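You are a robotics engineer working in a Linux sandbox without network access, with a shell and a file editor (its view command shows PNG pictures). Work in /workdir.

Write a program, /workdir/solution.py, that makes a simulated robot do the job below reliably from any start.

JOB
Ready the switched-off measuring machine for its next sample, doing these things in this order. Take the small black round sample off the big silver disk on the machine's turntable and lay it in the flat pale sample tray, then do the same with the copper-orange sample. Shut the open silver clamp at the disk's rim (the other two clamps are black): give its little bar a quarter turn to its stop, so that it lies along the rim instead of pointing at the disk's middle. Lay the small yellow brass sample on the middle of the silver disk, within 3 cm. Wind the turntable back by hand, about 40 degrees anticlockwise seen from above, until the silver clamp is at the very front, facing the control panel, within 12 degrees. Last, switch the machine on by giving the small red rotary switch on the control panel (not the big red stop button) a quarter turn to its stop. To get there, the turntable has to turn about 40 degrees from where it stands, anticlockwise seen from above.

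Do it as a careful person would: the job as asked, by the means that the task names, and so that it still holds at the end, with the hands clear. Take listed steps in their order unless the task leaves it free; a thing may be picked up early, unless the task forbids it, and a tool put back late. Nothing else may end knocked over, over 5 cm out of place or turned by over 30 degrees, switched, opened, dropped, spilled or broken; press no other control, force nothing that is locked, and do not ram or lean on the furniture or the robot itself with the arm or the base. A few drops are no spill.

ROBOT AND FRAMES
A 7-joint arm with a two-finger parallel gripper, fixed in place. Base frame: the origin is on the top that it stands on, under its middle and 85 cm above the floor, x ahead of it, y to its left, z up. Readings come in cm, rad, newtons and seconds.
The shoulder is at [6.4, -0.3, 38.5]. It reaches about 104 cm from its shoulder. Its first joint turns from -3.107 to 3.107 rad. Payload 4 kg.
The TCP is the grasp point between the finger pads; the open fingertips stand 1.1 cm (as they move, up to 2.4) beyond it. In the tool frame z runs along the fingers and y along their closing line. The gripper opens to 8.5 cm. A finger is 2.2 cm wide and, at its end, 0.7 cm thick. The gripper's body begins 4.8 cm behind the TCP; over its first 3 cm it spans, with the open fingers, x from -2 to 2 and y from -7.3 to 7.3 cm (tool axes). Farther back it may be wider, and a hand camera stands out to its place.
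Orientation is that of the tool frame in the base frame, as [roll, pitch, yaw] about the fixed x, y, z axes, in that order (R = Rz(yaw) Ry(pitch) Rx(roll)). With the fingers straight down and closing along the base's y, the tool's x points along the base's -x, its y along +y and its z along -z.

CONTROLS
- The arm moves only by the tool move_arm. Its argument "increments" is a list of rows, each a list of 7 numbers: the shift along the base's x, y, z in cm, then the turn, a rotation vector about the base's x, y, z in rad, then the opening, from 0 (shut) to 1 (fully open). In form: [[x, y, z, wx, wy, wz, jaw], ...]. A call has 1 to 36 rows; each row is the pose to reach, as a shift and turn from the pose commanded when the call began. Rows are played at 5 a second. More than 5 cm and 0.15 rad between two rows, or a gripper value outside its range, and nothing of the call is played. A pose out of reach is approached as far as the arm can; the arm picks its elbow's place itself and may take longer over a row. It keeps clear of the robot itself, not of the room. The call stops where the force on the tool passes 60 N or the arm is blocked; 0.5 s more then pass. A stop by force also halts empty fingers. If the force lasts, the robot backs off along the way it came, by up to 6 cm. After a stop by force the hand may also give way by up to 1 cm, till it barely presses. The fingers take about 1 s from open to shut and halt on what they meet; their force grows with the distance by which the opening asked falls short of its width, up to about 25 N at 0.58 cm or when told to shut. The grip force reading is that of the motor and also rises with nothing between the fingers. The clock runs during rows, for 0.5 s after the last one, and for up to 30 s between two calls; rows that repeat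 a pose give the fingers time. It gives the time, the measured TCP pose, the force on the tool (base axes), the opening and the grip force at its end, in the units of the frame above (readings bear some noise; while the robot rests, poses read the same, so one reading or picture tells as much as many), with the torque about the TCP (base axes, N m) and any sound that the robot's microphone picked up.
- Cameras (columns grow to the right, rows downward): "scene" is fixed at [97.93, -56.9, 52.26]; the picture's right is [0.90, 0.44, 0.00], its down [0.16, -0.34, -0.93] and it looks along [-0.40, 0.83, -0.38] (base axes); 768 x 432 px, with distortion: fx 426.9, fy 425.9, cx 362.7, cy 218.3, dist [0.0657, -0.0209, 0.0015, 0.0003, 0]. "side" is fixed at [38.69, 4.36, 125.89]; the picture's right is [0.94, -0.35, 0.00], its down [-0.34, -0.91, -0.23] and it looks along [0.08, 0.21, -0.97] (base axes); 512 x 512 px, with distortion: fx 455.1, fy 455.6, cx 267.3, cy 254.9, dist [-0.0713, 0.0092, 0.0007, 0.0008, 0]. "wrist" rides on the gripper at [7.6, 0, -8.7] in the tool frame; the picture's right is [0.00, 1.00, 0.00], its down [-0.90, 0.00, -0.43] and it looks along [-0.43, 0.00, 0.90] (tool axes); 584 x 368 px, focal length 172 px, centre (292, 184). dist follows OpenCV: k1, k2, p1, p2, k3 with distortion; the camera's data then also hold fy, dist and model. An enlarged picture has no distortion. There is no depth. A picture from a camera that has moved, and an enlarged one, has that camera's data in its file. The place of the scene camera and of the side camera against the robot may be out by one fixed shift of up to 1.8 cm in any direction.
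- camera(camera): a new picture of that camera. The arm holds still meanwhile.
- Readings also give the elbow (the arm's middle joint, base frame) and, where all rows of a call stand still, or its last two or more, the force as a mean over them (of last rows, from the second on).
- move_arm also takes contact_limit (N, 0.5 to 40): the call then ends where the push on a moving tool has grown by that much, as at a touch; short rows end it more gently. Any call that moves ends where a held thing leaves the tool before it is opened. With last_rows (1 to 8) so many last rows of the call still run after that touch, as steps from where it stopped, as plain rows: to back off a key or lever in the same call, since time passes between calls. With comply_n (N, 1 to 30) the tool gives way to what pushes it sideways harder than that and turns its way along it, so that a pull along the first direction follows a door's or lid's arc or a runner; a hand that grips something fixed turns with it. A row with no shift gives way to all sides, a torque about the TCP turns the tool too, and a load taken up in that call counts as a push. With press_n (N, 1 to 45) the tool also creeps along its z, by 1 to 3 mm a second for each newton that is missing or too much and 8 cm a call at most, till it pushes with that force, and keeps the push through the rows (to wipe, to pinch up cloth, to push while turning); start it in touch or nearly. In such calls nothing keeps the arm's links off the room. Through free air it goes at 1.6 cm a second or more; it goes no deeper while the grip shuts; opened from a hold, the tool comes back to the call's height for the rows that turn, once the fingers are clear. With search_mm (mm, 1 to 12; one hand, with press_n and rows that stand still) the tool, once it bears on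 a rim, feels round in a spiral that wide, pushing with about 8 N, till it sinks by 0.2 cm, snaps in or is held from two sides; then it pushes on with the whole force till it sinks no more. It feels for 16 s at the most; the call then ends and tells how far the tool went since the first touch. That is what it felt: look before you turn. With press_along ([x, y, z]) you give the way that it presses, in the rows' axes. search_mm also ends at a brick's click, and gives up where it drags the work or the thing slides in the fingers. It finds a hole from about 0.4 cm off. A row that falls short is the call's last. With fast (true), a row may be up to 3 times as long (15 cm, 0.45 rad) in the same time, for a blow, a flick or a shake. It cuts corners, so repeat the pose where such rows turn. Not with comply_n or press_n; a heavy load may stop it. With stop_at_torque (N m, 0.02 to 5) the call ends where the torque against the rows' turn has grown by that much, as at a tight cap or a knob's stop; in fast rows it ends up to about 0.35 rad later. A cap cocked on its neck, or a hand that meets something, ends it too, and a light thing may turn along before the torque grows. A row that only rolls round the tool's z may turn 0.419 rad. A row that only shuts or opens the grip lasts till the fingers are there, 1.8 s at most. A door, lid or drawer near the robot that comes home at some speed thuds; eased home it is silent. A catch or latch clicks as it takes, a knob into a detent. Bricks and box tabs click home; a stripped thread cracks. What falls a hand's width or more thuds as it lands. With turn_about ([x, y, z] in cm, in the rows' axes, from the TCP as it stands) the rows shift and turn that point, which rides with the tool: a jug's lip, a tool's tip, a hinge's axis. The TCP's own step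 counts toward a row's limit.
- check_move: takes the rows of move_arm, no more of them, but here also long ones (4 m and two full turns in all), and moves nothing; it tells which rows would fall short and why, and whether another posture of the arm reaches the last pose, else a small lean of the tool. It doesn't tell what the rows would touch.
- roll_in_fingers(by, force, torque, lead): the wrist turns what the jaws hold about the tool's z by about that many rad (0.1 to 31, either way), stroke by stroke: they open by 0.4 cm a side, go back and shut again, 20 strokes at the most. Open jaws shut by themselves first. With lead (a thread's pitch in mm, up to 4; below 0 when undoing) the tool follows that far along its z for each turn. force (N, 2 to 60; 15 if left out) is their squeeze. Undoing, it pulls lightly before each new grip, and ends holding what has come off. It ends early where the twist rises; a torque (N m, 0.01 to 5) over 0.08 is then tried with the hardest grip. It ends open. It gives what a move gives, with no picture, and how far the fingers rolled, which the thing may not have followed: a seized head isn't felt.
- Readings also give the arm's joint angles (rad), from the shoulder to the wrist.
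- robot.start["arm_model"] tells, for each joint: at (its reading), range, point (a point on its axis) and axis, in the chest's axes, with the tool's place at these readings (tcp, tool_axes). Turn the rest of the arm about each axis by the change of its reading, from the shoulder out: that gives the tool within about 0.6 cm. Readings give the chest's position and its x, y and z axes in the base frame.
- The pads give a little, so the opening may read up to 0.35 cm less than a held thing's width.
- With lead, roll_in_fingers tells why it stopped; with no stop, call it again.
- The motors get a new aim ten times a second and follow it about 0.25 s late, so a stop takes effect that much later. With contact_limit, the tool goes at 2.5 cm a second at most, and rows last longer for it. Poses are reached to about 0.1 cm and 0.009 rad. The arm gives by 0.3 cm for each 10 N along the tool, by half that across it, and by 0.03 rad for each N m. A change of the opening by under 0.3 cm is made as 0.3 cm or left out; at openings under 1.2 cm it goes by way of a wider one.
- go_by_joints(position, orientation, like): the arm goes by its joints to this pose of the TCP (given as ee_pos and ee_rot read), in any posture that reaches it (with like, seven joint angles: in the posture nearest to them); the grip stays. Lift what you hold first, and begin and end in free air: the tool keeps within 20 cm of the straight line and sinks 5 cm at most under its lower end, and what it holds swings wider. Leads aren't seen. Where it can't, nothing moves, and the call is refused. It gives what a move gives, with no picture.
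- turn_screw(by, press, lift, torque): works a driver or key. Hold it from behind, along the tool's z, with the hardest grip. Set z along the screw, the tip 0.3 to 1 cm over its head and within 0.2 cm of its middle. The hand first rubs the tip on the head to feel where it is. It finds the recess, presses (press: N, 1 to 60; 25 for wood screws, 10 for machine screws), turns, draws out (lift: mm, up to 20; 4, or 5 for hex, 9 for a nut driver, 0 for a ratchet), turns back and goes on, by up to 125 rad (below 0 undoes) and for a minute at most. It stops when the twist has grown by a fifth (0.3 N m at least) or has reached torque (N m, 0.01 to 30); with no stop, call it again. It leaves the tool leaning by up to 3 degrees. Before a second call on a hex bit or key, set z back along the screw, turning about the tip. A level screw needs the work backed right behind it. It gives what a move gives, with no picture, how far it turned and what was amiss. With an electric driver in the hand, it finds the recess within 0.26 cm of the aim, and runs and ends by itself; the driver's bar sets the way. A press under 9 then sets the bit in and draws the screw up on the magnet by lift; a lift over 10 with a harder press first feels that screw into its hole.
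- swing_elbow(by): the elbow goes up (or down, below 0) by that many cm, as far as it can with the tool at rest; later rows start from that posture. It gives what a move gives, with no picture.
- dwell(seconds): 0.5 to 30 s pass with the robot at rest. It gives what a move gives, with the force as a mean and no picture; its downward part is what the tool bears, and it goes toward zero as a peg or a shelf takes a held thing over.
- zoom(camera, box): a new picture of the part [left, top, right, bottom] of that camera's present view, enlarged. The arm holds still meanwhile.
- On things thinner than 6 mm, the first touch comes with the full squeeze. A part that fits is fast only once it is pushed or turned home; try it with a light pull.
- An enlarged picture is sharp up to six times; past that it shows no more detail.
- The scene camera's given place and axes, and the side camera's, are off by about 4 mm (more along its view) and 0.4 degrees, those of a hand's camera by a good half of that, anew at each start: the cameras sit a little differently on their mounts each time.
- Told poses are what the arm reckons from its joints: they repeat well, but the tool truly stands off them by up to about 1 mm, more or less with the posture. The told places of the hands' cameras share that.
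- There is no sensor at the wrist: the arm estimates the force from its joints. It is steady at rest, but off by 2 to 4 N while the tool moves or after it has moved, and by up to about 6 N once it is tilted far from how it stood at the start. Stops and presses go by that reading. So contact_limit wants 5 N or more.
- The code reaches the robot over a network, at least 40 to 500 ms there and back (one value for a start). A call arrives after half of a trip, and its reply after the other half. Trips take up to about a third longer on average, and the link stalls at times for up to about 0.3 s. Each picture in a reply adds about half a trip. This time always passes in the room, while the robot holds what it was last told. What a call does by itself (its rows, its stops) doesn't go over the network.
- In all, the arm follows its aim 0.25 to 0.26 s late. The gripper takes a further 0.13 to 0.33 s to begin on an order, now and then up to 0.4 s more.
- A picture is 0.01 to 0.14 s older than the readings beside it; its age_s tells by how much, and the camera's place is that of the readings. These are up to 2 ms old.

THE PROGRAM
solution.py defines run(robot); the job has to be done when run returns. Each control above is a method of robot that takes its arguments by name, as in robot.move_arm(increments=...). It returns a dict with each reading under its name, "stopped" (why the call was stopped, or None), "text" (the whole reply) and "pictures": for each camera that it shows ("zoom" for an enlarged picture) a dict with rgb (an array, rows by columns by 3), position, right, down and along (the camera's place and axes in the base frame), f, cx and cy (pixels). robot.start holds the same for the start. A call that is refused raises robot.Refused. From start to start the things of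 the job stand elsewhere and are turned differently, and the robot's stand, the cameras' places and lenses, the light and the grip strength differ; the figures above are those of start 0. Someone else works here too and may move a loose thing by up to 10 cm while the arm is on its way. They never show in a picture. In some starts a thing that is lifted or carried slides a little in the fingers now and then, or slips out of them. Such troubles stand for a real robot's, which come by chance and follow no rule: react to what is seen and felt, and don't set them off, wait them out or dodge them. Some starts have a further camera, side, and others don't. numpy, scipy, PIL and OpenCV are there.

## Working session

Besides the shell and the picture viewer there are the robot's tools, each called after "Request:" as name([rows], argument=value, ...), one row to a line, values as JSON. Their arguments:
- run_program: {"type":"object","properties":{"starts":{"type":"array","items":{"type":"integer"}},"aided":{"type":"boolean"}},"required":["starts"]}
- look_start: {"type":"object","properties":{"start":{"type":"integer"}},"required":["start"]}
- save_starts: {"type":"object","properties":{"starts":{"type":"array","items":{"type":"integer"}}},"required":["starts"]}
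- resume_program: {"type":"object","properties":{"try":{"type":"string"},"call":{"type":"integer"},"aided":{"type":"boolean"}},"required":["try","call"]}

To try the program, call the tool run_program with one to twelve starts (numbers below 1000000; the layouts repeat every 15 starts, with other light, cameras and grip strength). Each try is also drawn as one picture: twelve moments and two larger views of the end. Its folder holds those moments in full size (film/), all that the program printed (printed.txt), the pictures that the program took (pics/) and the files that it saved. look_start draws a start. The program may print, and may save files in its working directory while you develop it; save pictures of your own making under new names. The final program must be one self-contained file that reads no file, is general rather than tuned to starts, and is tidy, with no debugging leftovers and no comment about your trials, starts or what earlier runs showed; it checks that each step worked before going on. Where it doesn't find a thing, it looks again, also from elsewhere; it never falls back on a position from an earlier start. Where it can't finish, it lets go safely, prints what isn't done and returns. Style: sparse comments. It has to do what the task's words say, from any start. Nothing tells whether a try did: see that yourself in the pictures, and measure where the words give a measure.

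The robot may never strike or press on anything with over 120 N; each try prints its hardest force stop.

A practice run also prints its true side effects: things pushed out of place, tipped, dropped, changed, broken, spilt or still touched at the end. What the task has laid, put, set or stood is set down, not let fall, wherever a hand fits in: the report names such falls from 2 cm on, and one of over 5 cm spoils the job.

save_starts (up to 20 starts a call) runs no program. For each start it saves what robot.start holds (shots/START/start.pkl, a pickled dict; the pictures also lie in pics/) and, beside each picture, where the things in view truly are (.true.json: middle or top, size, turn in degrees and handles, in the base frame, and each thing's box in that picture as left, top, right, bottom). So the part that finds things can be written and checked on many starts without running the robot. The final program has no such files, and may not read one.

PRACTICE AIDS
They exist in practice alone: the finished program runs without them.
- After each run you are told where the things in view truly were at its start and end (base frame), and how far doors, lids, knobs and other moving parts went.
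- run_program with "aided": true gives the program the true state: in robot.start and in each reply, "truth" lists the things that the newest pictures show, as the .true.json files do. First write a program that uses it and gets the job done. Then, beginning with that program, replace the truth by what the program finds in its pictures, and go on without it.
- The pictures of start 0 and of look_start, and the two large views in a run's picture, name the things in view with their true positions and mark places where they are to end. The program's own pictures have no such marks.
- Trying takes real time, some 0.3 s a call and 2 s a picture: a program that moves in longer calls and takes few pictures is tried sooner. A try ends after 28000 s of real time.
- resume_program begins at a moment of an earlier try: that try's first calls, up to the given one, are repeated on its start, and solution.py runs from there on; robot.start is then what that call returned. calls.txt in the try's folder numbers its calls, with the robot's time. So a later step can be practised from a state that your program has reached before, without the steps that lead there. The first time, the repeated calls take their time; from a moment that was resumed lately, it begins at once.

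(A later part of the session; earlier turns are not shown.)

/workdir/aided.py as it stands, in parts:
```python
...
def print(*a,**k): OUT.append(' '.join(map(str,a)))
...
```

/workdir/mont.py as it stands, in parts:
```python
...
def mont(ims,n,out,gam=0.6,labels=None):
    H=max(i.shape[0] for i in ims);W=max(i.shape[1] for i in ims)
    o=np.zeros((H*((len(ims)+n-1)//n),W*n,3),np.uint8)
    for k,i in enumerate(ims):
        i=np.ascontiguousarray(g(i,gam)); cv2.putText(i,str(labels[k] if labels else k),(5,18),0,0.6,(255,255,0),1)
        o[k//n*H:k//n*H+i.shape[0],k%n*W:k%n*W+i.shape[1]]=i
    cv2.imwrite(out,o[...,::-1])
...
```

```bash
cd /workdir && ls && wc -l src/*.py aided.py && cat src/a_head.py
```

```text
aided.py
body.py
dev.py
fake.py
kin.py
lib.py
mont.py
pics
rc.py
runs
shots
solution.py
src
start0
summ.py
t1.py
t10.py
t11.py
t12.py
t2.py
t3.py
t4.py
t5.py
t6.py
t7.py
t8.py
t9.py
tmp
  203 src/a_head.py
  158 src/b_hand.py
  216 src/d_job.py
   93 aided.py
  670 total
"""Readies the measuring machine for its next sample.

Lengths are in cm and angles in degrees. Work is done in the machine's frame: the origin is under
the turntable's middle at bench height, x runs along the control panel and y away from it.
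A pose is (x, y, z, heading, tilt): the fingers lean by tilt from straight down towards heading,
and their closing line stays level.
"""
import itertools

import cv2
import numpy as np
from scipy import ndimage
from scipy.optimize import least_squares
from scipy.spatial.transform import Rotation

FULL_OPEN, FOLDED_SPAN = 8.52, 24.5
CAMERA_MOUNT = np.array([7.6, 0, -8.7])
SAMPLE_RADIUS = 2.0
THICKNESS = {"black": 1.4, "copper": 1.0, "brass": 1.2}
DISK_TOP, DISK_RADIUS = 14.8, 15.1
TRAY_HALF, TRAY_FLOOR, TRAY_RIM = np.array([10.0, 6.75]), 0.25, 0.9
RING_TOP, RING_RADIUS, STAGE_TOP = 13.1, 19.4, 9.1
CLAMP_RADIUS, BAR_TOP, LUG_WIDTH = 16.15, 15.5, 2.3
CLAMP_SPACING = (0, 123.5, 240.5)
SWITCH, BLADE_TOP, SWITCH_ON = np.array([-22.3, -34.3]), 5.3, 45.0
FRONT = -90.0
HIT = 100.0

GRASP_OPENING, RELEASE_OPENING = 5.8, 5.0
TILTS_FOR_TRAY, TILTS_FOR_DISK = (50, 42, 60), (42, 34, 50, 60)
EXITS = [(2.5, 6, 6), (1.3, 9, 3), (0.6, 9, 1.5), (0.6, 14, 2)]  # straight up, then back and up
GATE = (0, -22, 22, 70, 35)
DISK_VIEWS = [(0, -20, 27, 90, 35), (-5, -22, 25, 75, 35), (5, -21, 24, 100, 40)]
BENCH_VIEWS = [(8, -55, 25, 5, 20), (28, -55, 24, 5, 35)]
PANEL_VIEWS = [(0, -44, 22, 80, 25), (12, -53, 13, 70, 45), (9, -45, 14, 0, 15)]


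def box(x0, x1, y0, y1, z0, z1, berth=1.0):
    """An obstacle: middle, half sizes, corner radius, turn, heights, and the room it is given."""
    return [(x0 + x1) / 2, (y0 + y1) / 2, (x1 - x0) / 2, (y1 - y0) / 2, 0, 0, z0, z1, berth]


def post(xy, radius, z0, z1, berth=0.4):
    return [xy[0], xy[1], 0, 0, radius, 0, z0, z1, berth]


WORKPLACE = [
    box(-99, 99, -72, -31, -9, 0, 0.1),                # bench
    box(-29.5, 26.5, -46.4, -31.5, 0, 3.6, 0.4),       # control panel
    box(-15, 15.5, -38.7, -32, 0, 5.6),                # display
    post((21.3, -35.3), 2.5, 0, 7.2, 1.0),             # stop button
    post((-22.6, -41.3), 1.5, 0, 5.4),                 # dials
    post((-13.0, -41.3), 1.5, 0, 5.4),
    box(-36, 22, -25, 25, 0, STAGE_TOP, 0.1),          # stage
    box(-33, -19, -13, 9, 0, 13),                      # belt pulleys
    post((0, 0), RING_RADIUS, 0, RING_TOP, 0.1),
    post((0, 0), DISK_RADIUS, 0, DISK_TOP, 0.1),
    box(-15.2, -8.9, -3.8, 2.5, 25.1, 31),             # probe
    box(-9, -7.8, -1.6, -0.8, 25.7, 27.8, 0.6),
    post((-12.3, -0.2), 3.3, 30, 47, 1.0),
    box(-26, -15, -1.5, 12, 26.8, 43),                 # its bracket
    box(-42, -22, 7, 16, 26.8, 50),
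    box(-42, -11, 2, 14, 46, 85),                      # its carriage
    box(-13, -4.5, 0.5, 8, 38.5, 62, 0.6),             # its leads
    box(8.4, 12, -2.7, 5, 23.8, 35),                   # sensor head
    box(11.3, 32, -4.4, 15, 23.9, 42),
    box(5, 13, -3.2, 4, 34.5, 43, 0.6),                # its leads
    box(7, 36, 0.5, 15, 42, 85),                       # its carriage
    box(-60, 70, 13, 40, 40, 62),                      # gantry
    box(-70, -38, -20, 8, 0, 52),                      # air hoses
    box(52.5, 66, -40, -31.5, 0, 28),                  # spray bottle
    post((80, -53), 15.5, 0, 8, 1.0),                  # spare disk
]


class Failure(Exception):
    """A step can't be finished."""


def unit(angle):
    angle = np.radians(angle)
    return np.stack([np.cos(angle), np.sin(angle)], -1)


def bearing(vector):
    return np.degrees(np.arctan2(vector[..., 1], vector[..., 0]))


def wrap(angle, period=360):
    return (angle + period / 2) % period - period / 2


def about_z(angle):
    return Rotation.from_euler("z", angle, degrees=True).as_matrix()


def tool_axes(pose):
    """The tool's x, y and z as columns, for one pose or many."""
    pose = np.asarray(pose, float)
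    ch, sh = np.moveaxis(unit(pose[..., 3]), -1, 0)
    ct, st = np.moveaxis(unit(pose[..., 4]), -1, 0)
    return np.stack([np.stack([ch * ct, sh, ch * st], -1),
                     np.stack([sh * ct, -ch, sh * st], -1),
                     np.stack([st, 0 * st, -ct], -1)], -2)


def fingertip(width):
    """How far the fingertips stand beyond the TCP at this opening."""
    return np.sqrt(5.715 ** 2 - (width / 2 - 0.6) ** 2) - 3.3


def pinch_pose(xy, z, heading, tilt, width):
    """The pose that brings the lowest edge of the fingertips to this place."""
    pose = np.array([*xy, z, heading, tilt], float)
    pose[:3] -= tool_axes(pose) @ [-1.1 * np.clip(tilt / 20, -1, 1), 0, fingertip(width)]
    return pose


def shifted(pose, back=0.0, up=0.0):
    return pose + [*(-back * unit(pose[3])), up, 0, 0]


def hand_spheres(width):
    """The hand as spheres (x, y, z, radius) in the tool frame."""
    half, tip = width / 2, fingertip(width)
    spheres = [(0, 0, z, 3.9) for z in (-12.5, -15, -18, -21, -24)] + [(0, 0, -27, 4.6), (0, 0, -31, 5.6)]
    spheres += [(8.3, 0, -10.2, 2.0), (5.6, 0, -11.6, 1.0)]
    for side in (-1, 1):
        spheres += [(0, 2.2 * side, -7, 2.3), (0, 1.2 * side, -10.5, 3.2)]
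        spheres += [(6.2, y * side, -15.5, 1.9) for y in (1, 3.2)]
        spheres += [(-4.6, 0.8 * side, z, 1.2) for z in (-9.1, -11.3)]
        knuckle, joint = np.array([5.2 + 0.13 * width, -8.4]), np.array([half + 2.1, tip - 4.9])
        for x in (-1, 1):
            spheres += [(1.05 * x, y * side, z, 1.0) for y, z in np.linspace(knuckle, joint, 4)]
            spheres += [(0.75 * x, (half + 0.35) * side, tip - z, 0.35) for z in (0.35, 1.0)]
            spheres += [(0.5 * x, (half + 0.7) * side, tip - z, 0.65) for z in (1.2, 2.4, 3.6)]
    return np.array(spheres)


def gaps(points, obstacles):
    """Distances from points (..., 3) to each obstacle (last axis)."""
    x, y, half_x, half_y, radius, turn, z0, z1, _ = np.asarray(obstacles, np.float32).T
    points = points.astype(np.float32)
    cos, sin = unit(turn).T
    dx, dy, z = points[..., :1] - x, points[..., 1:2] - y, points[..., 2:]
    a, b = np.abs(dx * cos + dy * sin) - half_x, np.abs(dy * cos - dx * sin) - half_y

    def corner(u, v):
        return np.sqrt(np.maximum(u, 0) ** 2 + np.maximum(v, 0) ** 2) + np.minimum(np.maximum(u, v), 0)

    return corner(corner(a, b) - radius, np.maximum(z0 - z, z - z1))


class Frame:
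    """Where the machine stands in the robot's base frame."""

    def __init__(self, x=0.0, y=0.0, yaw=0.0):
        self.place = (x, y, yaw)
        self.origin, self.axes = np.array([x, y, 0.0]), about_z(yaw)

    def from_base(self, points):
        return (np.asarray(points) - self.origin) @ self.axes

    def to_base(self, points):
        return np.asarray(points) @ self.axes.T + self.origin


class Chain:
    """The arm's kinematics in the base frame, for many postures at once."""

    def __init__(self, start):
        model, chest = start["arm_model"], np.array(start["chest position"])
        self.rest, self.limits = np.array(model["at"]), np.array(model["range"]).T
        self.points, self.tcp = model["point"] + chest, model["tcp"] + chest
        self.axes, self.tool = np.array(model["axis"]), np.array(model["tool_axes"]).T
        links = np.linalg.norm(np.diff([*self.points[1::2], self.tcp], axis=0), axis=1)
        self.reach, self.hand_length = links[0] + links[1], links[2]

    def forward(self, joints):
        turn, shift = np.tile(np.eye(3), (len(joints), 1, 1)), np.zeros((len(joints), 3))
        points, axes = [], []
        for point, axis, angle in zip(self.points, self.axes, (joints - self.rest).T):
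            points.append(turn @ point + shift)
            axes.append(turn @ axis)
            turn = turn @ Rotation.from_rotvec(angle[:, None] * axis).as_matrix()
            shift = points[-1] - turn @ point
        return turn @ self.tcp + shift, turn @ self.tool, np.stack(points, 1), np.stack(axes, 1)

    def follow(self, joints, places, turns, rounds=2):
        """Moves the joints as little as possible towards the poses, as the arm's controller does."""
        for left in range(rounds, -1, -1):
            tcp, tool, points, axes = self.forward(joints)
            twist = Rotation.from_matrix(turns @ tool.transpose(0, 2, 1)).as_rotvec()
            error = np.hstack([(places - tcp) / 100, twist])
            if not left:
                return joints, points, np.abs(error).max(1)
            jacobian = np.concatenate([np.cross(axes, tcp[:, None] - points) / 100, axes], 2)
            normal = jacobian.transpose(0, 2, 1) @ jacobian + 1e-4 * np.eye(6)
            step = (jacobian @ np.linalg.solve(normal, error[..., None]))[..., 0]
            joints = np.clip(joints + step / np.maximum(1, np.abs(step).max(1, keepdims=True) / 0.4), *self.limits)

    def room(self, joints):
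        return np.minimum(joints - self.limits[0], self.limits[1] - joints).min(1)
```

```bash
cd /workdir && cat src/b_hand.py
```

```text
def along(routes, step=2.5, turn=7.0):
    """Poses at short steps along routes (..., waypoints, 5), without the first."""
    legs = []
    for a, b in itertools.pairwise(np.moveaxis(np.asarray(routes, float), -2, 0)):
        change = b - a
        size = max(np.linalg.norm(change[..., :3], axis=-1).max() / step,
                   np.linalg.norm(change[..., 3:], axis=-1).max() / turn)
        if size > 0 or not legs:
            legs.append(np.linspace(a, b, int(size) + 2)[1:])
    return np.concatenate(legs)


def crowding(points, radii, obstacles):
    """A cost for spheres (..., n, 3) coming near the obstacles; it passes HIT where they touch."""
    clearance = (gaps(points, obstacles) - radii[:, None].astype(np.float32)).min(-2)
    berth = np.array(obstacles)[:, -1]
    return (np.exp(-clearance.clip(0) / berth) + HIT * (clearance < 0) * (1 - clearance)).sum(-1)


def hand_crowding(poses, width, obstacles, loaded=False):
    spheres = hand_spheres(width)
    axes = tool_axes(poses)
    points, radii = poses[..., None, :3] + spheres[:, :3] @ np.swapaxes(axes, -1, -2), spheres[:, 3]
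    if loaded:
        middle = poses[..., :3] + axes @ [-1.1, 0, fingertip(2 * SAMPLE_RADIUS)]
        rim = np.column_stack([(SAMPLE_RADIUS - 0.4) * unit(np.arange(0, 360, 36)), np.full(10, 0.45)])
        points, radii = np.concatenate([points, middle[..., None, :] + rim], -2), np.append(radii, [0.4] * 10)
    return crowding(points, radii, obstacles)


class Hand:
    """Moves the arm in the machine's frame, rehearsing routes against the obstacles first."""

    def __init__(self, robot):
        self.robot, self.state = robot, robot.start
        self.chain, self.frame = Chain(robot.start), Frame()
        self.opening = FULL_OPEN

    @property
    def width(self):
        return self.state["grip_width"]

    @property
    def loaded(self):
        return self.opening == 0 and abs(self.width - 2 * SAMPLE_RADIUS) < 0.5

    @property
    def joints(self):
        return np.array(self.state["joint angles"])

    @property
    def turn(self):
        return Rotation.from_euler("xyz", self.state["ee_rot"]).as_matrix()

    @property
    def pose(self):
        place, axes = self.frame.from_base(self.state["ee_pos"]), self.frame.axes.T @ self.turn
        roughly = self.outward(place) + np.degrees(self.joints[6]) / 2
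        heading = roughly + wrap(bearing(axes[:, 1]) + 90 - roughly)
        return np.array([*place, heading, np.degrees(np.arctan2(axes[:2, 2] @ unit(heading), -axes[2, 2]))])

    def outward(self, place):
        """The heading that points from the shoulder to this place."""
        return bearing(np.asarray(place)[..., :2] - self.frame.from_base(self.chain.points[0])[:2])

    def in_base(self, poses):
        return self.frame.to_base(poses[..., :3]), self.frame.axes @ tool_axes(poses)

    def move(self, *route, step=4.0, turn=7.5, rest=0, aim=None, **options):
        """Goes straight through the poses; tells why it was stopped, if it was.

        An arm that pushes lags behind the pose it was last given, which then has to be passed as aim.
        """
        poses = along([self.pose if aim is None else aim, *route], step, turn)
        poses = np.vstack([poses, np.tile(poses[-1], (rest, 1))])
        for part in np.array_split(poses, -(-len(poses) // 36)):
            here, facing = (self.state["ee_pos"], self.turn) if aim is None else self.in_base(aim)
            places, turns = self.in_base(part)
            rows = np.column_stack([places - here, Rotation.from_matrix(turns @ facing.T).as_rotvec(),
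                                    np.full(len(part), self.opening / FULL_OPEN)])
            self.state = self.robot.move_arm(increments=rows.tolist(), **options)
            if self.state["stopped"]:
                break
        return self.state["stopped"]

    def grip(self, opening):
        self.opening = opening
        self.state = self.robot.move_arm(increments=[[0, 0, 0, 0, 0, 0, opening / FULL_OPEN]] * 3)
        return self.width

    def arm_cost(self, routes, obstacles):
        """What the routes cost the arm: nearness to obstacles and to joint limits, and poses out of reach."""
        joints, cost = np.tile(self.joints, (len(routes), 1)), np.zeros(len(routes))
        share = np.linspace(0, 1, 7)[:, None]
        for poses in along(routes, 4.0, 9.0):
            joints, points, error = self.chain.follow(joints, *self.in_base(poses), rounds=3)
            elbow, wrist = points[:, None, 3], points[:, None, 5]
            forearm = self.frame.from_base(elbow + share * (wrist - elbow))
            strain = np.exp(-self.chain.room(joints) / 0.12) + np.exp((0.3 - np.abs(joints[:, 3])) / 0.12)
            strain += np.exp((30 - elbow[:, 0, 2]) / 10) + HIT * (error > 0.01)
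            cost = np.maximum(cost, crowding(forearm, np.full(7, 5.5), obstacles) + strain)
        return cost

    def wrist(self, poses):
        return poses[..., :3] - self.chain.hand_length * tool_axes(poses)[..., 2]

    def choose(self, routes, obstacles, width, loaded, bias):
        """The best of the routes, which all begin at the present pose, or None if none is free."""
        routes = np.asarray(routes, float)
        span = np.linalg.norm(self.frame.to_base(self.wrist(routes[:, -1])) - self.chain.points[1], axis=1)
        strain = np.maximum(span - self.chain.reach + 2, (FOLDED_SPAN - span) / 2 + 1)
        cost = bias + np.exp(strain.clip(max=9)) + hand_crowding(routes[:, -1], width, obstacles, loaded)
        short = np.argsort(cost)[:150]
        crowded = np.array([hand_crowding(poses, width, obstacles, loaded) for poses in along(routes[short], 2.0)])
        at_first = hand_crowding(routes[0, 0], width, obstacles, loaded)
        crowded = np.maximum(crowded - at_first * (at_first > HIT), 0)
        cost = cost[short] + crowded.max(0) + crowded.mean(0) + self.arm_cost(routes[short], obstacles)
        return routes[short[cost.argmin()]] if cost.min() < HIT else None

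    def travel(self, goals, obstacles):
        """Goes by a free route to one of the poses, the first for choice; tells whether it got there."""
        here, routes, costs = self.pose, [], []
        for rank, goal in enumerate(np.reshape(goals, (-1, 5)).astype(float)):
            for back, up, away, above in itertools.product((0, 6, 14), (0, 4, 10), (0, 8), (0, 8)):
                routes.append([here, shifted(here, back, up), shifted(goal, away, above), goal])
                costs.append(0.1 * rank + 0.01 * (back + up + away + above))
        route = self.choose(routes, obstacles, self.width, self.loaded, np.array(costs))
        return route is not None and not self.move(*route[1:], rest=1)

    def swing_to(self, pose):
        """Goes to the pose by the joints, ending with the elbow up; tells whether that was possible."""
        joints = self.upright(np.asarray(pose, float))
        place, turn = self.in_base(np.asarray(pose, float))
        try:
            self.state = self.robot.go_by_joints(position=place.tolist(), like=joints.tolist(),
                                                 orientation=Rotation.from_matrix(turn).as_euler("xyz").tolist())
        except self.robot.Refused:
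            return False
        return not self.state["stopped"]

    def upright(self, pose):
        """The joint angles for the pose with the elbow up and the forearm least twisted."""
        outward = self.outward(self.wrist(pose))
        joints = np.radians([[wrap(outward + self.frame.place[2]), 35, 0, 100, 0, 45 - pose[4], pose[3] - outward]])
        for _ in range(20):
            joints[:, 2] /= 2
            if abs(joints[0, 4]) > 1.9:
                joints[:, 4:] = wrap(joints[:, 4:] * [1, -1, 1] + [np.pi, 0, np.pi], 2 * np.pi)
            joints = self.chain.follow(joints, *self.in_base(pose[None]))[0]
        return joints[0]

    def untwist(self, slack=0.5):
        """Undoes the drift of the elbow and the wrist that straight moves leave."""
        drift = np.abs(self.upright(self.pose) - self.joints)
        if (drift[2] > slack or drift.max() > 3 * slack) and not self.swing_to(self.pose):
            self.state = self.robot.swing_elbow(by=20)
```

```bash
cd /workdir && cat src/d_job.py
```

```text
class Job:
    """The steps of the job, and what has been seen so far."""

    def __init__(self, robot):
        self.hand = Hand(robot)
        self.eye = Eye(robot, self.hand)
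        self.clamp = FRONT - 40
        self.tray, self.in_tray = None, []
        self.samples = {}

    def obstacles(self, without=None):
        things = [post(CLAMP_RADIUS * unit(self.clamp + turn), 2.1, 0, BAR_TOP + 0.2, 0.3) for turn in CLAMP_SPACING]
        spots = [spot for kind, spot in self.samples.items() if kind != without]
        if self.tray:
            spots += list(self.tray.to_base(np.reshape(self.in_tray, (-1, 3))))
            for side in (*np.eye(2), *-np.eye(2)):
                middle = self.tray.to_base([*(side * (TRAY_HALF - 0.2)), 0])
                half = np.where(side, 0.2, TRAY_HALF)
                things.append([*middle[:2], *half, 0, self.tray.place[2], 0, TRAY_RIM, 0.35])
        return WORKPLACE + things + [post(spot, SAMPLE_RADIUS, 0, spot[2] + 1.4) for spot in spots]

    def go(self, goals):
        """Moves through free air to one of the poses, unless a held sample slips out on the way."""
        for _ in range(3):
            loaded = self.hand.loaded
            if self.hand.travel(goals, self.obstacles()) or loaded != self.hand.loaded:
                return
            if self.hand.state["stopped"]:
                self.hand.move(shifted(self.hand.pose, 2, 1), contact_limit=15)
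            elif self.hand.travel([shifted(self.hand.pose, back, 8) for back in (0, 8, -8)], self.obstacles()):
                self.hand.untwist(slack=0.1)
        raise Failure("the way is blocked")

    def go_and_face(self, place, distance):
        """Brings the hand camera to where it sees the place past the fingers."""
        goals = []
        for tilt, turn in itertools.product((30, 20, 40, 10, 0), (0, 25, -25)):
            pose = np.array([*place, self.hand.outward(place) + turn, tilt], float)
            pose[:3] -= tool_axes(pose) @ (CAMERA_MOUNT + distance * np.array([-0.14, 0, 0.99]))
            goals.append(pose)
        self.go(goals)
        self.hand.untwist()

    def pick(self, kind, tilts):
        """Takes the sample from where it was seen; tells whether it is in the hand."""
        hand = self.hand
        hand.grip(GRASP_OPENING)
        for _ in range(3):
            spot = self.samples[kind]
            route = self.plan_pinch([spot], tilts, self.obstacles(kind), GRASP_OPENING)
            if route is None:
                raise Failure(f"the {kind} sample can't be reached")
            if hand.move(route[1], rest=1) or not self.see_sample(kind, near=spot):
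                return False
            if np.linalg.norm(self.samples[kind] - spot) < 0.7:
                break
        hover, above, grasp = route[1:] + [*(self.samples[kind] - spot), 0, 0]
        if not (hand.move(above, step=1.0, contact_limit=12) or hand.move(grasp, step=0.3, rest=1, contact_limit=8)):
            hand.grip(0)
        if not hand.loaded:
            hand.grip(GRASP_OPENING)
        hand.move(above, hover, step=1.2)
        return hand.loaded

    def plan_pinch(self, spots, tilts, obstacles, width, bias=None):
        """A route (here, hover, just above, there) that brings the fingertips to one of the spots."""
        here, routes, costs = self.hand.pose, [], []
        exits = EXITS if len(spots) == 1 else EXITS[:1]
        for spot, spot_cost in zip(spots, np.zeros(len(spots)) if bias is None else bias):
            outward = self.hand.outward(spot)
            for turn, tilt, (rank, (lift, back, up)) in itertools.product(range(-80, 101, 10), tilts, enumerate(exits)):
                pose = pinch_pose(spot[:2], spot[2] + 0.15, outward + turn, tilt, 2 * SAMPLE_RADIUS)
                routes.append([here, shifted(pose, back, up), shifted(pose, 0, lift), pose])
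                costs.append(spot_cost + 0.3 * (turn / 90) ** 2 + 0.03 * abs(tilt - tilts[0]) + 0.1 * rank)
        return self.hand.choose(routes, obstacles, width, True, np.array(costs))

    def set_down(self, kind, route, floor):
        """Lowers the held sample from the route's hover till it rests, and lets go."""
        hand = self.hand
        hover, above, there = route[1:]
        if hand.move(above, step=1.5, contact_limit=12) or not hand.loaded:
            hand.move(hover, step=1.5)
            return
        hand.move(shifted(there, 0, -0.5), step=0.15, contact_limit=6)
        self.samples[kind] = self.held_spot(floor)
        hand.grip(RELEASE_OPENING)
        hand.move(shifted(hand.pose, 0, above[2] - there[2]), hover, step=1.2)

    def held_spot(self, floor):
        pose = self.hand.pose
        return np.array([*(pose[:3] + tool_axes(pose) @ [-1.1, 0, fingertip(2 * SAMPLE_RADIUS)])[:2], floor])

    def lay_in_tray(self, kind):
        hand = self.hand
        tilt = hand.pose[4]
        if hand.pose[1] > -25:
            self.go(GATE)
        for _ in range(4):
            if hand.loaded:
                self.go_and_face(self.tray.origin, 29)
            if not hand.loaded:
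                return
            self.find_tray()
            grid = np.array(list(itertools.product(np.arange(-7, 7.1), np.arange(-4, 4.1), [TRAY_FLOOR])))
            spots, obstacles = self.tray.to_base(grid), self.obstacles(kind)
            free = gaps(spots + [0, 0, 0.5], obstacles[len(WORKPLACE):]).min(1) > SAMPLE_RADIUS + 0.4
            route = self.plan_pinch(spots[free], (tilt, min(tilt + 10, 62)), obstacles, RELEASE_OPENING,
                                    0.04 * np.linalg.norm(grid[free, :2], axis=1)) if free.any() else None
            if route is None:
                raise Failure("there is no room in the tray")
            hand.move(route[1], rest=1)
            if hand.loaded and self.tray_in_place():
                self.set_down(kind, route, TRAY_FLOOR)
                if not hand.loaded:
                    return
        raise Failure(f"the {kind} sample can't be laid in the tray")

    def lay_on_disk(self, kind):
        hand = self.hand
        tilt = hand.pose[4]
        self.go(GATE)
        hand.untwist()
        for _ in range(3):
            if not hand.loaded:
                return
            route = self.plan_pinch([np.array([0, 0, DISK_TOP])], [tilt], self.obstacles(kind), RELEASE_OPENING)
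            if route is None:
                break
            if not hand.move(route[1], rest=1):
                self.set_down(kind, route, DISK_TOP)
        if hand.loaded:
            raise Failure(f"the {kind} sample can't be laid on the disk")

    def lies_in_tray(self, spot):
        return bool(np.all(np.abs(self.tray.from_base(spot)[:2]) < TRAY_HALF - SAMPLE_RADIUS + 0.1))

    def transfer(self, kind, tilts, lay, arrived):
        """Moves a sample until it is seen lying where it belongs."""
        for attempt in range(8):
            self.find_sample(kind)
            if arrived(self.samples[kind]):
                return
            if attempt < 7 and self.pick(kind, tilts):
                lay(kind)
        raise Failure(f"the {kind} sample isn't in its place")

    def twist(self, xy, tip_height, headings, tilts, opening):
        """Pinches a bar from above and turns it clockwise to its stop."""
        hand = self.hand

        def pose(heading, tilt):
            tip = tool_axes([0, 0, 0, heading, tilt])[:, 2] * fingertip(1.0)
            return np.array([*([*xy, tip_height] - tip), heading, tilt])

        first = pose(headings[0], tilts[0])
        hand.grip(opening)
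        self.go(shifted(first, 0, 3))
        if not hand.move(first, step=0.3, rest=1, contact_limit=8) and 0.5 < hand.grip(0) < 1.6:
            arc = [pose(*angles) for angles in np.linspace((headings[0], tilts[0]), (headings[1] - 4, tilts[1]), 30)]
            hand.move(*arc, rest=1, stop_at_torque=0.9)
        hand.grip(opening)
        hand.move(shifted(hand.pose, 0, 4), step=1.0)

    def shut_clamp(self):
        for attempt in range(4):
            bar = self.find_clamp()
            if bar < 6:
                return
            if attempt < 3:
                shut = self.clamp + 90
                self.twist(CLAMP_RADIUS * unit(self.clamp), BAR_TOP - 0.45, (shut + bar, shut), (7 * bar / 90, 0), 2.6)
        raise Failure("the silver clamp isn't shut")

    def push_turntable(self, tilt):
        """Pushes the silver clamp's lug round to the front with one finger of the open hand."""
        hand = self.hand

        def pose(angle, lead):
            xy = RING_RADIUS * unit(angle) + (lead + (FULL_OPEN - LUG_WIDTH) / 2) * unit(angle + 90)
            return pinch_pose(xy, RING_TOP + 0.3, angle + 180, tilt, FULL_OPEN)

        hand.grip(FULL_OPEN)
        aim, reached = pose(self.clamp, -1.2), self.clamp
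        self.go(shifted(aim, 0, 4))
        stopped = hand.move(aim, step=0.4, rest=1, contact_limit=8)
        for _ in range(30):
            reached = max(self.clamp, bearing(hand.pose) - bearing(pose(0, 0)))
            if stopped or reached > FRONT - 2:
                break
            lead = (aim - pose(reached, 0))[:2] @ unit(reached + 90)
            moving = reached > self.clamp + 1.5
            goal = pose(min(reached + (4 if moving or lead < 1.5 else 2), FRONT), lead)
            stopped, aim = hand.move(goal, step=0.3, aim=aim), goal
        hand.move(pose(reached, -1.2), step=1.0, aim=None if stopped else aim)
        hand.move(shifted(hand.pose, 0, 4), step=1.0)
        self.clamp = reached

    def wind_turntable(self):
        for tilt in (20, 26, 14, 20, None):
            self.find_clamp()
            if abs(self.clamp - FRONT) < 7:
                return
            if tilt is None or self.clamp > FRONT:
                raise Failure("the silver clamp isn't at the front")
            self.push_turntable(tilt)

    def switch_on(self):
        for attempt in range(4):
            place, blade = self.find_switch()
            if blade < 8:
                return
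            if attempt < 3:
                self.twist(place, BLADE_TOP - 1.2, (SWITCH_ON + blade, SWITCH_ON), (-6, -6), 2.8)
        raise Failure("the machine isn't switched on")
```

```bash
cd /workdir && cat aided.py; cat rc.py; cat mont.py; cat fake.py
```

```text
import pickle, time, traceback
np.set_printoptions(precision=2,suppress=True,linewidth=200)
import builtins
OUT=[]
def print(*a,**k): OUT.append(' '.join(map(str,a)))
NAMES={'black':'graphite sample','copper':'copper sample','brass':'brass sample'}
class Spy:
    def __init__(s,robot): s.r=robot; s.start=robot.start; s.Refused=robot.Refused; s.T={}; s.log=[]; s.tag=''; s.job=None; s.off=None; s.see(robot.start,'start')
    def see(s,o,name):
        for t in o.get('truth',[]):
            old=s.T.get(t['name'])
            if s.job and s.job.hand.opening==0 and t['name'] in NAMES.values() and 'ee_pos' in o and np.linalg.norm(np.subtract(t['centre'],o['ee_pos']))<9:
                off=np.subtract(t['centre'],o['ee_pos'])@Rotation.from_euler('xyz',o['ee_rot']).as_matrix()
                if s.off is None or np.linalg.norm(off-s.off)>.25: print('   held' if s.off is None else '   SLID',t['name'],off,'tilt',t.get('tilt'),t['centre'],o['grip_width'],o['clock'])
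                s.off=off
            elif old and 'centre' in t and t['name'] in (*NAMES.values(),'sample tray','alumina sample','steel sample','spray bottle') and np.linalg.norm(np.subtract(old['centre'],t['centre']))>.3:
                print('   MOVED',t['name'],old['centre'],'->',t['centre'],'tilt',t.get('tilt'),s.tag,'tcp',o.get('ee_pos'),o.get('clock'))
            s.T[t['name']]=t
    def __getattr__(s,name):
        def call(**k):
            o=getattr(s.r,name)(**k); s.see(o,name)
            if s.job.hand.opening>0: s.off=None
            if o.get('stopped'): print('   STOP',s.tag,name,o['stopped'][:110],o.get('ee_pos'),o.get('grip_width'),o.get('clock'))
            for l in o['text'].split('\n'):
                if 'sound' in l or 'heard' in l: print('   SOUND',l,o.get('clock'))
            for cam,p in (o.get('pictures') or {}).items():
                q=dict(p); q['rgb']=cv2.imencode('.png',p['rgb'])[1]; h=s.job.hand
                s.log.append(dict(pic=q,tag=s.tag,cam=k.get('camera'),truth=dict(s.T),seen=[t['name'] for t in o.get('truth',[])],state={a:b for a,b in h.state.items() if a not in('pictures','truth','text')},frame=h.frame.place,opening=h.opening))
            return o
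        return call
class Eye:
    def __init__(s,robot,hand): s.robot=robot; s.hand=hand
    def shot(s,tag,mid,half):
        h=s.hand; s.robot.tag=tag
        axes=h.frame.axes.T@h.turn; pos=h.pose[:3]+axes@[7.6,0,-8.7]; C=axes@np.array([[0,1,0],[-.9027,0,-.4302],[-.4302,0,.9027]]).T
        X=(np.column_stack([half*unit(np.arange(0,360,15)),np.zeros(24)])+mid-pos)@C; uv=X[:,:2]/X[:,2:].clip(1)*172.5+[292,184]
        a,b=uv.min(0).clip(0,[574,358]),uv.max(0).clip(10,[584,368])
        s.robot.zoom(camera='wrist',box=[int(v) for v in (*a,*b)])
class Aided(Job):
    def true(s,name): return s.hand.frame.from_base(s.hand.robot.T[name]['centre'])
    def spot(s,kind): return s.true(NAMES[kind])-[0,0,THICKNESS[kind]/2]
    def locate(s):
        r=s.hand.robot; T=r.T; c=T['turntable']['centre']; w=T['mains switch']['centre']
        s.hand.frame=Frame(c[0],c[1],round((bearing(np.array(w)-c)-bearing(SWITCH))/5)*5)
        for i,v in enumerate(PANEL_VIEWS):
            if i==0: print(s.hand.swing_to(v)); print('q',s.hand.joints)
            else: s.go(v)
            s.eye.shot('panel%d'%i,[0,-39,3],27) if i==0 else s.eye.shot('panel%d'%i,[14,-41,3],11)
        for i,v in enumerate(BENCH_VIEWS):
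            s.go(v); s.eye.shot('bench%d'%i,[22+i*22,-55,0],24)
        s.tray_truth(); s.samples['brass']=s.spot('brass')
        for i,v in list(enumerate(DISK_VIEWS))[::-1]:
            s.go(v); s.eye.shot('disk%d'%i,[0,0,15],18)
        s.clamp=bearing(s.true('front disk clamp'))
        for k in ('black','copper'): s.samples[k]=s.spot(k)
    def tray_truth(s):
        T=s.hand.robot.T; s.tray=Frame(*s.true('sample tray')[:2],T['sample tray']['yaw']-s.hand.frame.place[2])
        s.in_tray=[s.tray.from_base([*s.true(n)[:2],TRAY_FLOOR]) for n in ('alumina sample','steel sample') if n in T]
    def find_tray(s): s.eye.shot('tray',s.tray.origin,20); s.tray_truth()
    def tray_in_place(s):
        s.eye.shot('traycheck',s.tray.origin,14); return np.linalg.norm(s.true('sample tray')[:2]-s.tray.origin[:2])<.6
    def see_sample(s,kind,near):
        s.eye.shot('near '+kind,near,7); s.samples[kind]=s.spot(kind); return True
    def find_sample(s,kind):
        h=s.hand; near=s.samples[kind]
        if 1:
            h.grip(GRASP_OPENING)
            if near[2]>10: s.go(DISK_VIEWS[0]); h.untwist()
            else:
                if h.pose[1]>-20: s.go(GATE)
                s.go_and_face(near,26)
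        s.eye.shot('find '+kind,near if near[2]<10 else [0,0,15],14 if near[2]<10 else 18); s.hand.robot.camera(camera='scene') if NAMES[kind] not in s.hand.robot.log[-1]['seen'] else 0
        s.samples[kind]=s.spot(kind); print('find',kind,s.samples[kind],'tray',s.tray.from_base(s.samples[kind]),'q',h.joints,h.state['clock'])
    def find_clamp(s):
        h=s.hand; s.go([*(21*unit(s.clamp)),22,s.clamp+180,20]); h.untwist()
        s.eye.shot('clamp',[*(16*unit(s.clamp)),15],7); s.clamp=bearing(s.true('front disk clamp')); b=h.robot.T['front disk clamp']['now']
        print('clamp',s.clamp,b,'q',h.joints,h.state['clock']); return b
    def find_switch(s):
        h=s.hand; h.grip(5); s.go([*SWITCH,12,100,-6]); h.untwist(); s.eye.shot('switch',[*SWITCH,4],4); s.eye.shot('display',[0,-35,4],20)
        b=90-h.robot.T['mains switch']['now']; print('switch',b,'q',h.joints,h.state['clock']); return SWITCH,b
    def plan_pinch(s,*a,**k):
        t=time.time(); r=super().plan_pinch(*a,**k); print('  plan',None if r is None else (r[3],r[1]-r[3]),'%.1fs'%(time.time()-t)); return r
def run(robot):
    spy=Spy(robot); j=spy.job=Aided(spy)
    try:
        j.locate()
        for k in ('black','copper'): j.transfer(k,TILTS_FOR_TRAY,j.lay_in_tray,j.lies_in_tray)
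        j.shut_clamp()
        j.transfer('brass',TILTS_FOR_DISK,j.lay_on_disk,lambda p: np.linalg.norm(p[:2])<2 and p[2]>14)
        j.wind_turntable(); j.switch_on(); j.go(PANEL_VIEWS[0]); print('DONE')
    except Exception: print(traceback.format_exc())
    pickle.dump(spy.log,open('log.pkl','wb')); open('log.txt','w').write('\n'.join(OUT)+'\n'); builtins.print(OUT[-1][-200:]); OUT.clear()
import pickle,numpy as np,cv2
from mont import *
def rect(p,O,U,V,ur,vr,s,grid=2,gam=.6):
    O,U,V=[np.array(a,float) for a in (O,U,V)]
    u=ur[0]+(np.arange(int((ur[1]-ur[0])*s))+.5)/s; v=vr[1]-(np.arange(int((vr[1]-vr[0])*s))+.5)/s
    X=O+u[None,:,None]*U+v[:,None,None]*V-p['position']
    z=X@p['along']; x=(X@p['right'])/z;y=(X@p['down'])/z
    if 'dist' in p:
        k1,k2,p1,p2,k3=p['dist']; r=x*x+y*y; m=1+k1*r+k2*r*r
        x,y=x*m+2*p1*x*y+p2*(r+2*x*x),y*m+p1*(r+2*y*y)+2*p2*x*y
    im=cv2.remap(g(p['rgb'],gam),(p['cx']+p['f']*x-.5).astype('f4'),(p['cy']+p.get('fy',p['f'])*y-.5).astype('f4'),cv2.INTER_CUBIC)
    if grid:
      for a in np.arange(np.ceil(ur[0]/grid)*grid,ur[1],grid):
        x=min(int((a-ur[0])*s),im.shape[1]-1); im[::5,x]=(255,255,0); cv2.putText(im,'%g'%a,(x,12),0,.35,(255,255,0))
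      for a in np.arange(np.ceil(vr[0]/grid)*grid,vr[1],grid):
        y=min(int((vr[1]-a)*s),im.shape[0]-1); im[y,::5]=(255,255,0); cv2.putText(im,'%g'%a,(0,y),0,.35,(255,255,0))
    return im
import json,glob
def truth(s):
    th={}
    for f in glob.glob(f'shots/{s}/pics/*.true.json'):
        for t in json.load(open(f))['things']: th[t['name']]=t
    return th
def mframe(s):
    th=truth(s); c=np.array(th['turntable']['centre'])*[1,1,0]; a=np.radians(th['middle of the circular disk']['yaw']+40)
    return c,np.array([np.cos(a),np.sin(a),0]),np.array([-np.sin(a),np.cos(a),0])
def start(s): return pickle.load(open(f'shots/{s}/start.pkl','rb'))
import cv2,numpy as np,glob,sys,pickle
def g(i,gam=0.6): return np.clip(255*(i/255.)**gam,0,255).astype(np.uint8)
def mont(ims,n,out,gam=0.6,labels=None):
    H=max(i.shape[0] for i in ims);W=max(i.shape[1] for i in ims)
    o=np.zeros((H*((len(ims)+n-1)//n),W*n,3),np.uint8)
    for k,i in enumerate(ims):
        i=np.ascontiguousarray(g(i,gam)); cv2.putText(i,str(labels[k] if labels else k),(5,18),0,0.6,(255,255,0),1)
        o[k//n*H:k//n*H+i.shape[0],k%n*W:k%n*W+i.shape[1]]=i
    cv2.imwrite(out,o[...,::-1])
if __name__=='__main__':
    P=pickle.load(open(sys.argv[1],'rb')); a,b,n=map(int,sys.argv[2:5])
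    mont([p['rgb'] for p in P[a:b]],n,sys.argv[5],labels=list(range(a,b)))
"""Kinematic stand-in for testing the planning offline."""
import sys,pickle,copy,json,glob,os
src=open('src/a_head.py').read()+open('src/b_hand.py').read()+open('src/d_job.py').read()+open('aided.py').read()
exec(src)
class Fake:
    class Refused(Exception): pass
    def __init__(s,n,rand=None):
        s.start=pickle.load(open(f'shots/{n}/start.pkl','rb')); s.T={}
        for f in glob.glob(f'shots/{n}/pics/*.true.json'):
            for t in json.load(open(f))['things']: s.T[t['name']]=t
        c=s.T['turntable']['centre']; s.fr=Frame(c[0],c[1],round(s.T['middle of the circular disk']['yaw']+40))
        s.T.setdefault('mains switch',dict(name='mains switch',centre=s.fr.to_base([*SWITCH,4]),now=0))
        s.T.setdefault('front disk clamp',dict(name='front disk clamp',centre=s.fr.to_base([-10.9,-11.9,15]),now=90))
        t=s.T['sample tray']; tf=Frame(*t['centre'][:2],t['yaw'])
        for nm,p in (('alumina sample',(-3.1,-3.1,.9)),('steel sample',(-6.2,3,.8))): s.T.setdefault(nm,dict(name=nm,centre=tf.to_base(p)))
        s.start['truth']=copy.deepcopy(list(s.T.values())); s.ch=Chain(s.start); s.q=np.array(s.start['joint angles'])[None]; s.w=8.52; s.held=None; s.t=0; s.minroom=9
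    def out(s,pic=False):
        tcp,tool,_,_=s.ch.forward(s.q)
        o={'ee_pos':tcp[0].tolist(),'ee_rot':Rotation.from_matrix(tool[0]).as_euler('xyz').tolist(),'joint angles':s.q[0].tolist(),'grip_width':s.w,'stopped':None,'text':'','clock':round(s.t,1),'truth':copy.deepcopy(list(s.T.values()))}
        if pic: o['pictures']={'zoom':{'rgb':np.zeros((2,2,3),np.uint8)}}
        return o
    def move_arm(s,increments,**k):
        tcp,tool,_,_=s.ch.forward(s.q); s.t+=.7+.2*len(increments)
        for r in increments:
            s.q,_,e=s.ch.follow(s.q,tcp+r[:3],Rotation.from_rotvec(r[3:6]).as_matrix()@tool,rounds=4); s.minroom=min(s.minroom,s.ch.room(s.q)[0])
            if e[0]>.01: print('   SHORT',e,s.q)
        tcp,tool,_,_=s.ch.forward(s.q); tip=tcp[0]+tool[0]@[-1.1,0,2.24]; w=r[6]*8.52
        if w>0: s.held=None
        elif not s.held:
            for nm in NAMES.values():
                if np.linalg.norm(s.T[nm]['centre']-tip)<1.5: s.held=nm; s.off=s.T[nm]['centre']-tip
            for nm,v in (('mains switch',90),('front disk clamp',0)):
                if np.linalg.norm(s.T[nm]['centre']-tip)<2: s.T[nm]['now']=v; w=1
        if s.held:
            w=3.9; p=tip+s.off
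            if k.get('contact_limit')==6: p[2]+=.5; s.T[s.held]['centre']=p.round(1); s.held,s.keep=None,1
            elif len(increments)==3 or 1: s.pos=p
        m=s.fr.from_base(tip)
        if w>8 and m[2]<13.6 and 17<np.linalg.norm(m[:2])<22: s.T['front disk clamp']['centre']=s.fr.to_base([*(16.15*unit(bearing(m)-9)),15])
        s.w=w; return s.out()
    def go_by_joints(s,position,orientation,like):
        q=np.array(like)[None]; q,_,e=s.ch.follow(q,np.array([position]),Rotation.from_euler('xyz',orientation).as_matrix()[None],rounds=20)
        print('   untwist',s.q[0],'->',q[0]); s.q=q; return s.out()
    def zoom(s,**k): return s.out(True)
    camera=zoom
if __name__=='__main__':
    os.makedirs('tmp',exist_ok=True)
    for n in map(int,sys.argv[1:]):
        builtins.print('=====',n); f=Fake(n); os.chdir('tmp'); run(f); os.chdir('..'); builtins.print('room',f.minroom)
```

```bash
cd /workdir && cat > lg.py <<'E'
import pickle,cv2,numpy as np,glob
from mont import *
def load(path):
    L=pickle.load(open(path+'/log.pkl','rb'))
    for e in L: e['pic']['rgb']=cv2.imdecode(e['pic']['rgb'],1)
    return L
RUNS=sorted(glob.glob('runs/013_start*')+glob.glob('runs/014_start*'))
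E
python3 -c "
from lg import *
L=load('runs/014_start16')
for i,e in enumerate(L): print(i,e['tag'],e['cam'],e['pic']['rgb'].shape,round(e['pic']['f']),list(e['pic'].keys()) if i==0 else '')
mont([e['pic']['rgb'] for e in L if e['cam']=='wrist'][:12],3,'pics/m1.png',gam=.8,labels=[e['tag'] for e in L if e['cam']=='wrist'])
"; ls runs/014_start16 | head; ls runs/014_start16/pics | head -80
```

```text
0 panel0 wrist (368, 584, 3) 206 ['position', 'right', 'down', 'along', 'f', 'cx', 'cy', 'age_s', 'rgb']
1 panel1 wrist (368, 584, 3) 460 
2 panel2 wrist (368, 584, 3) 341 
3 bench0 wrist (368, 584, 3) 272 
4 bench1 wrist (368, 584, 3) 299 
5 disk2 wrist (368, 584, 3) 319 
6 disk1 wrist (368, 584, 3) 341 
7 disk0 wrist (368, 584, 3) 307 
8 find black wrist (368, 584, 3) 307 
9 near black wrist (368, 584, 3) 610 
10 tray wrist (368, 584, 3) 262 
11 traycheck wrist (368, 584, 3) 307 
12 find black wrist (368, 584, 3) 334 
13 find copper wrist (368, 584, 3) 308 
14 near copper wrist (368, 584, 3) 713 
15 tray wrist (368, 584, 3) 261 
16 traycheck wrist (368, 584, 3) 404 
17 find copper wrist (368, 584, 3) 338 
18 clamp wrist (368, 584, 3) 460 
19 clamp wrist (368, 584, 3) 457 
20 find brass wrist (368, 584, 3) 334 
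21 near brass wrist (368, 584, 3) 588 
22 find brass wrist (368, 584, 3) 308 
23 clamp wrist (368, 584, 3) 460 
24 clamp wrist (368, 584, 3) 460 
25 switch wrist (368, 584, 3) 933 
26 display wrist (368, 584, 3) 216 
27 switch wrist (368, 584, 3) 920 
28 display wrist (368, 584, 3) 215 
calls.txt
film
film.png
log.pkl
log.txt
pics
printed.txt
solution.py
000_scene.json
000_scene.png
000_side.json
000_side.png
000_wrist.json
000_wrist.png
002_zoom.json
002_zoom.png
005_zoom.json
005_zoom.png
007_zoom.json
007_zoom.png
010_zoom.json
010_zoom.png
012_zoom.json
012_zoom.png
015_zoom.json
015_zoom.png
017_zoom.json
017_zoom.png
019_zoom.json
019_zoom.png
023_zoom.json
023_zoom.png
026_zoom.json
026_zoom.png
038_zoom.json
038_zoom.png
040_zoom.json
040_zoom.png
052_zoom.json
052_zoom.png
057_zoom.json
057_zoom.png
061_zoom.json
061_zoom.png
073_zoom.json
073_zoom.png
075_zoom.json
075_zoom.png
087_zoom.json
087_zoom.png
091_zoom.json
091_zoom.png
102_zoom.json
102_zoom.png
107_zoom.json
107_zoom.png
110_zoom.json
110_zoom.png
128_zoom.json
128_zoom.png
131_zoom.json
131_zoom.png
157_zoom.json
157_zoom.png
160_zoom.json
160_zoom.png
161_zoom.json
161_zoom.png
173_zoom.json
173_zoom.png
174_zoom.json
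174_zoom.png
```

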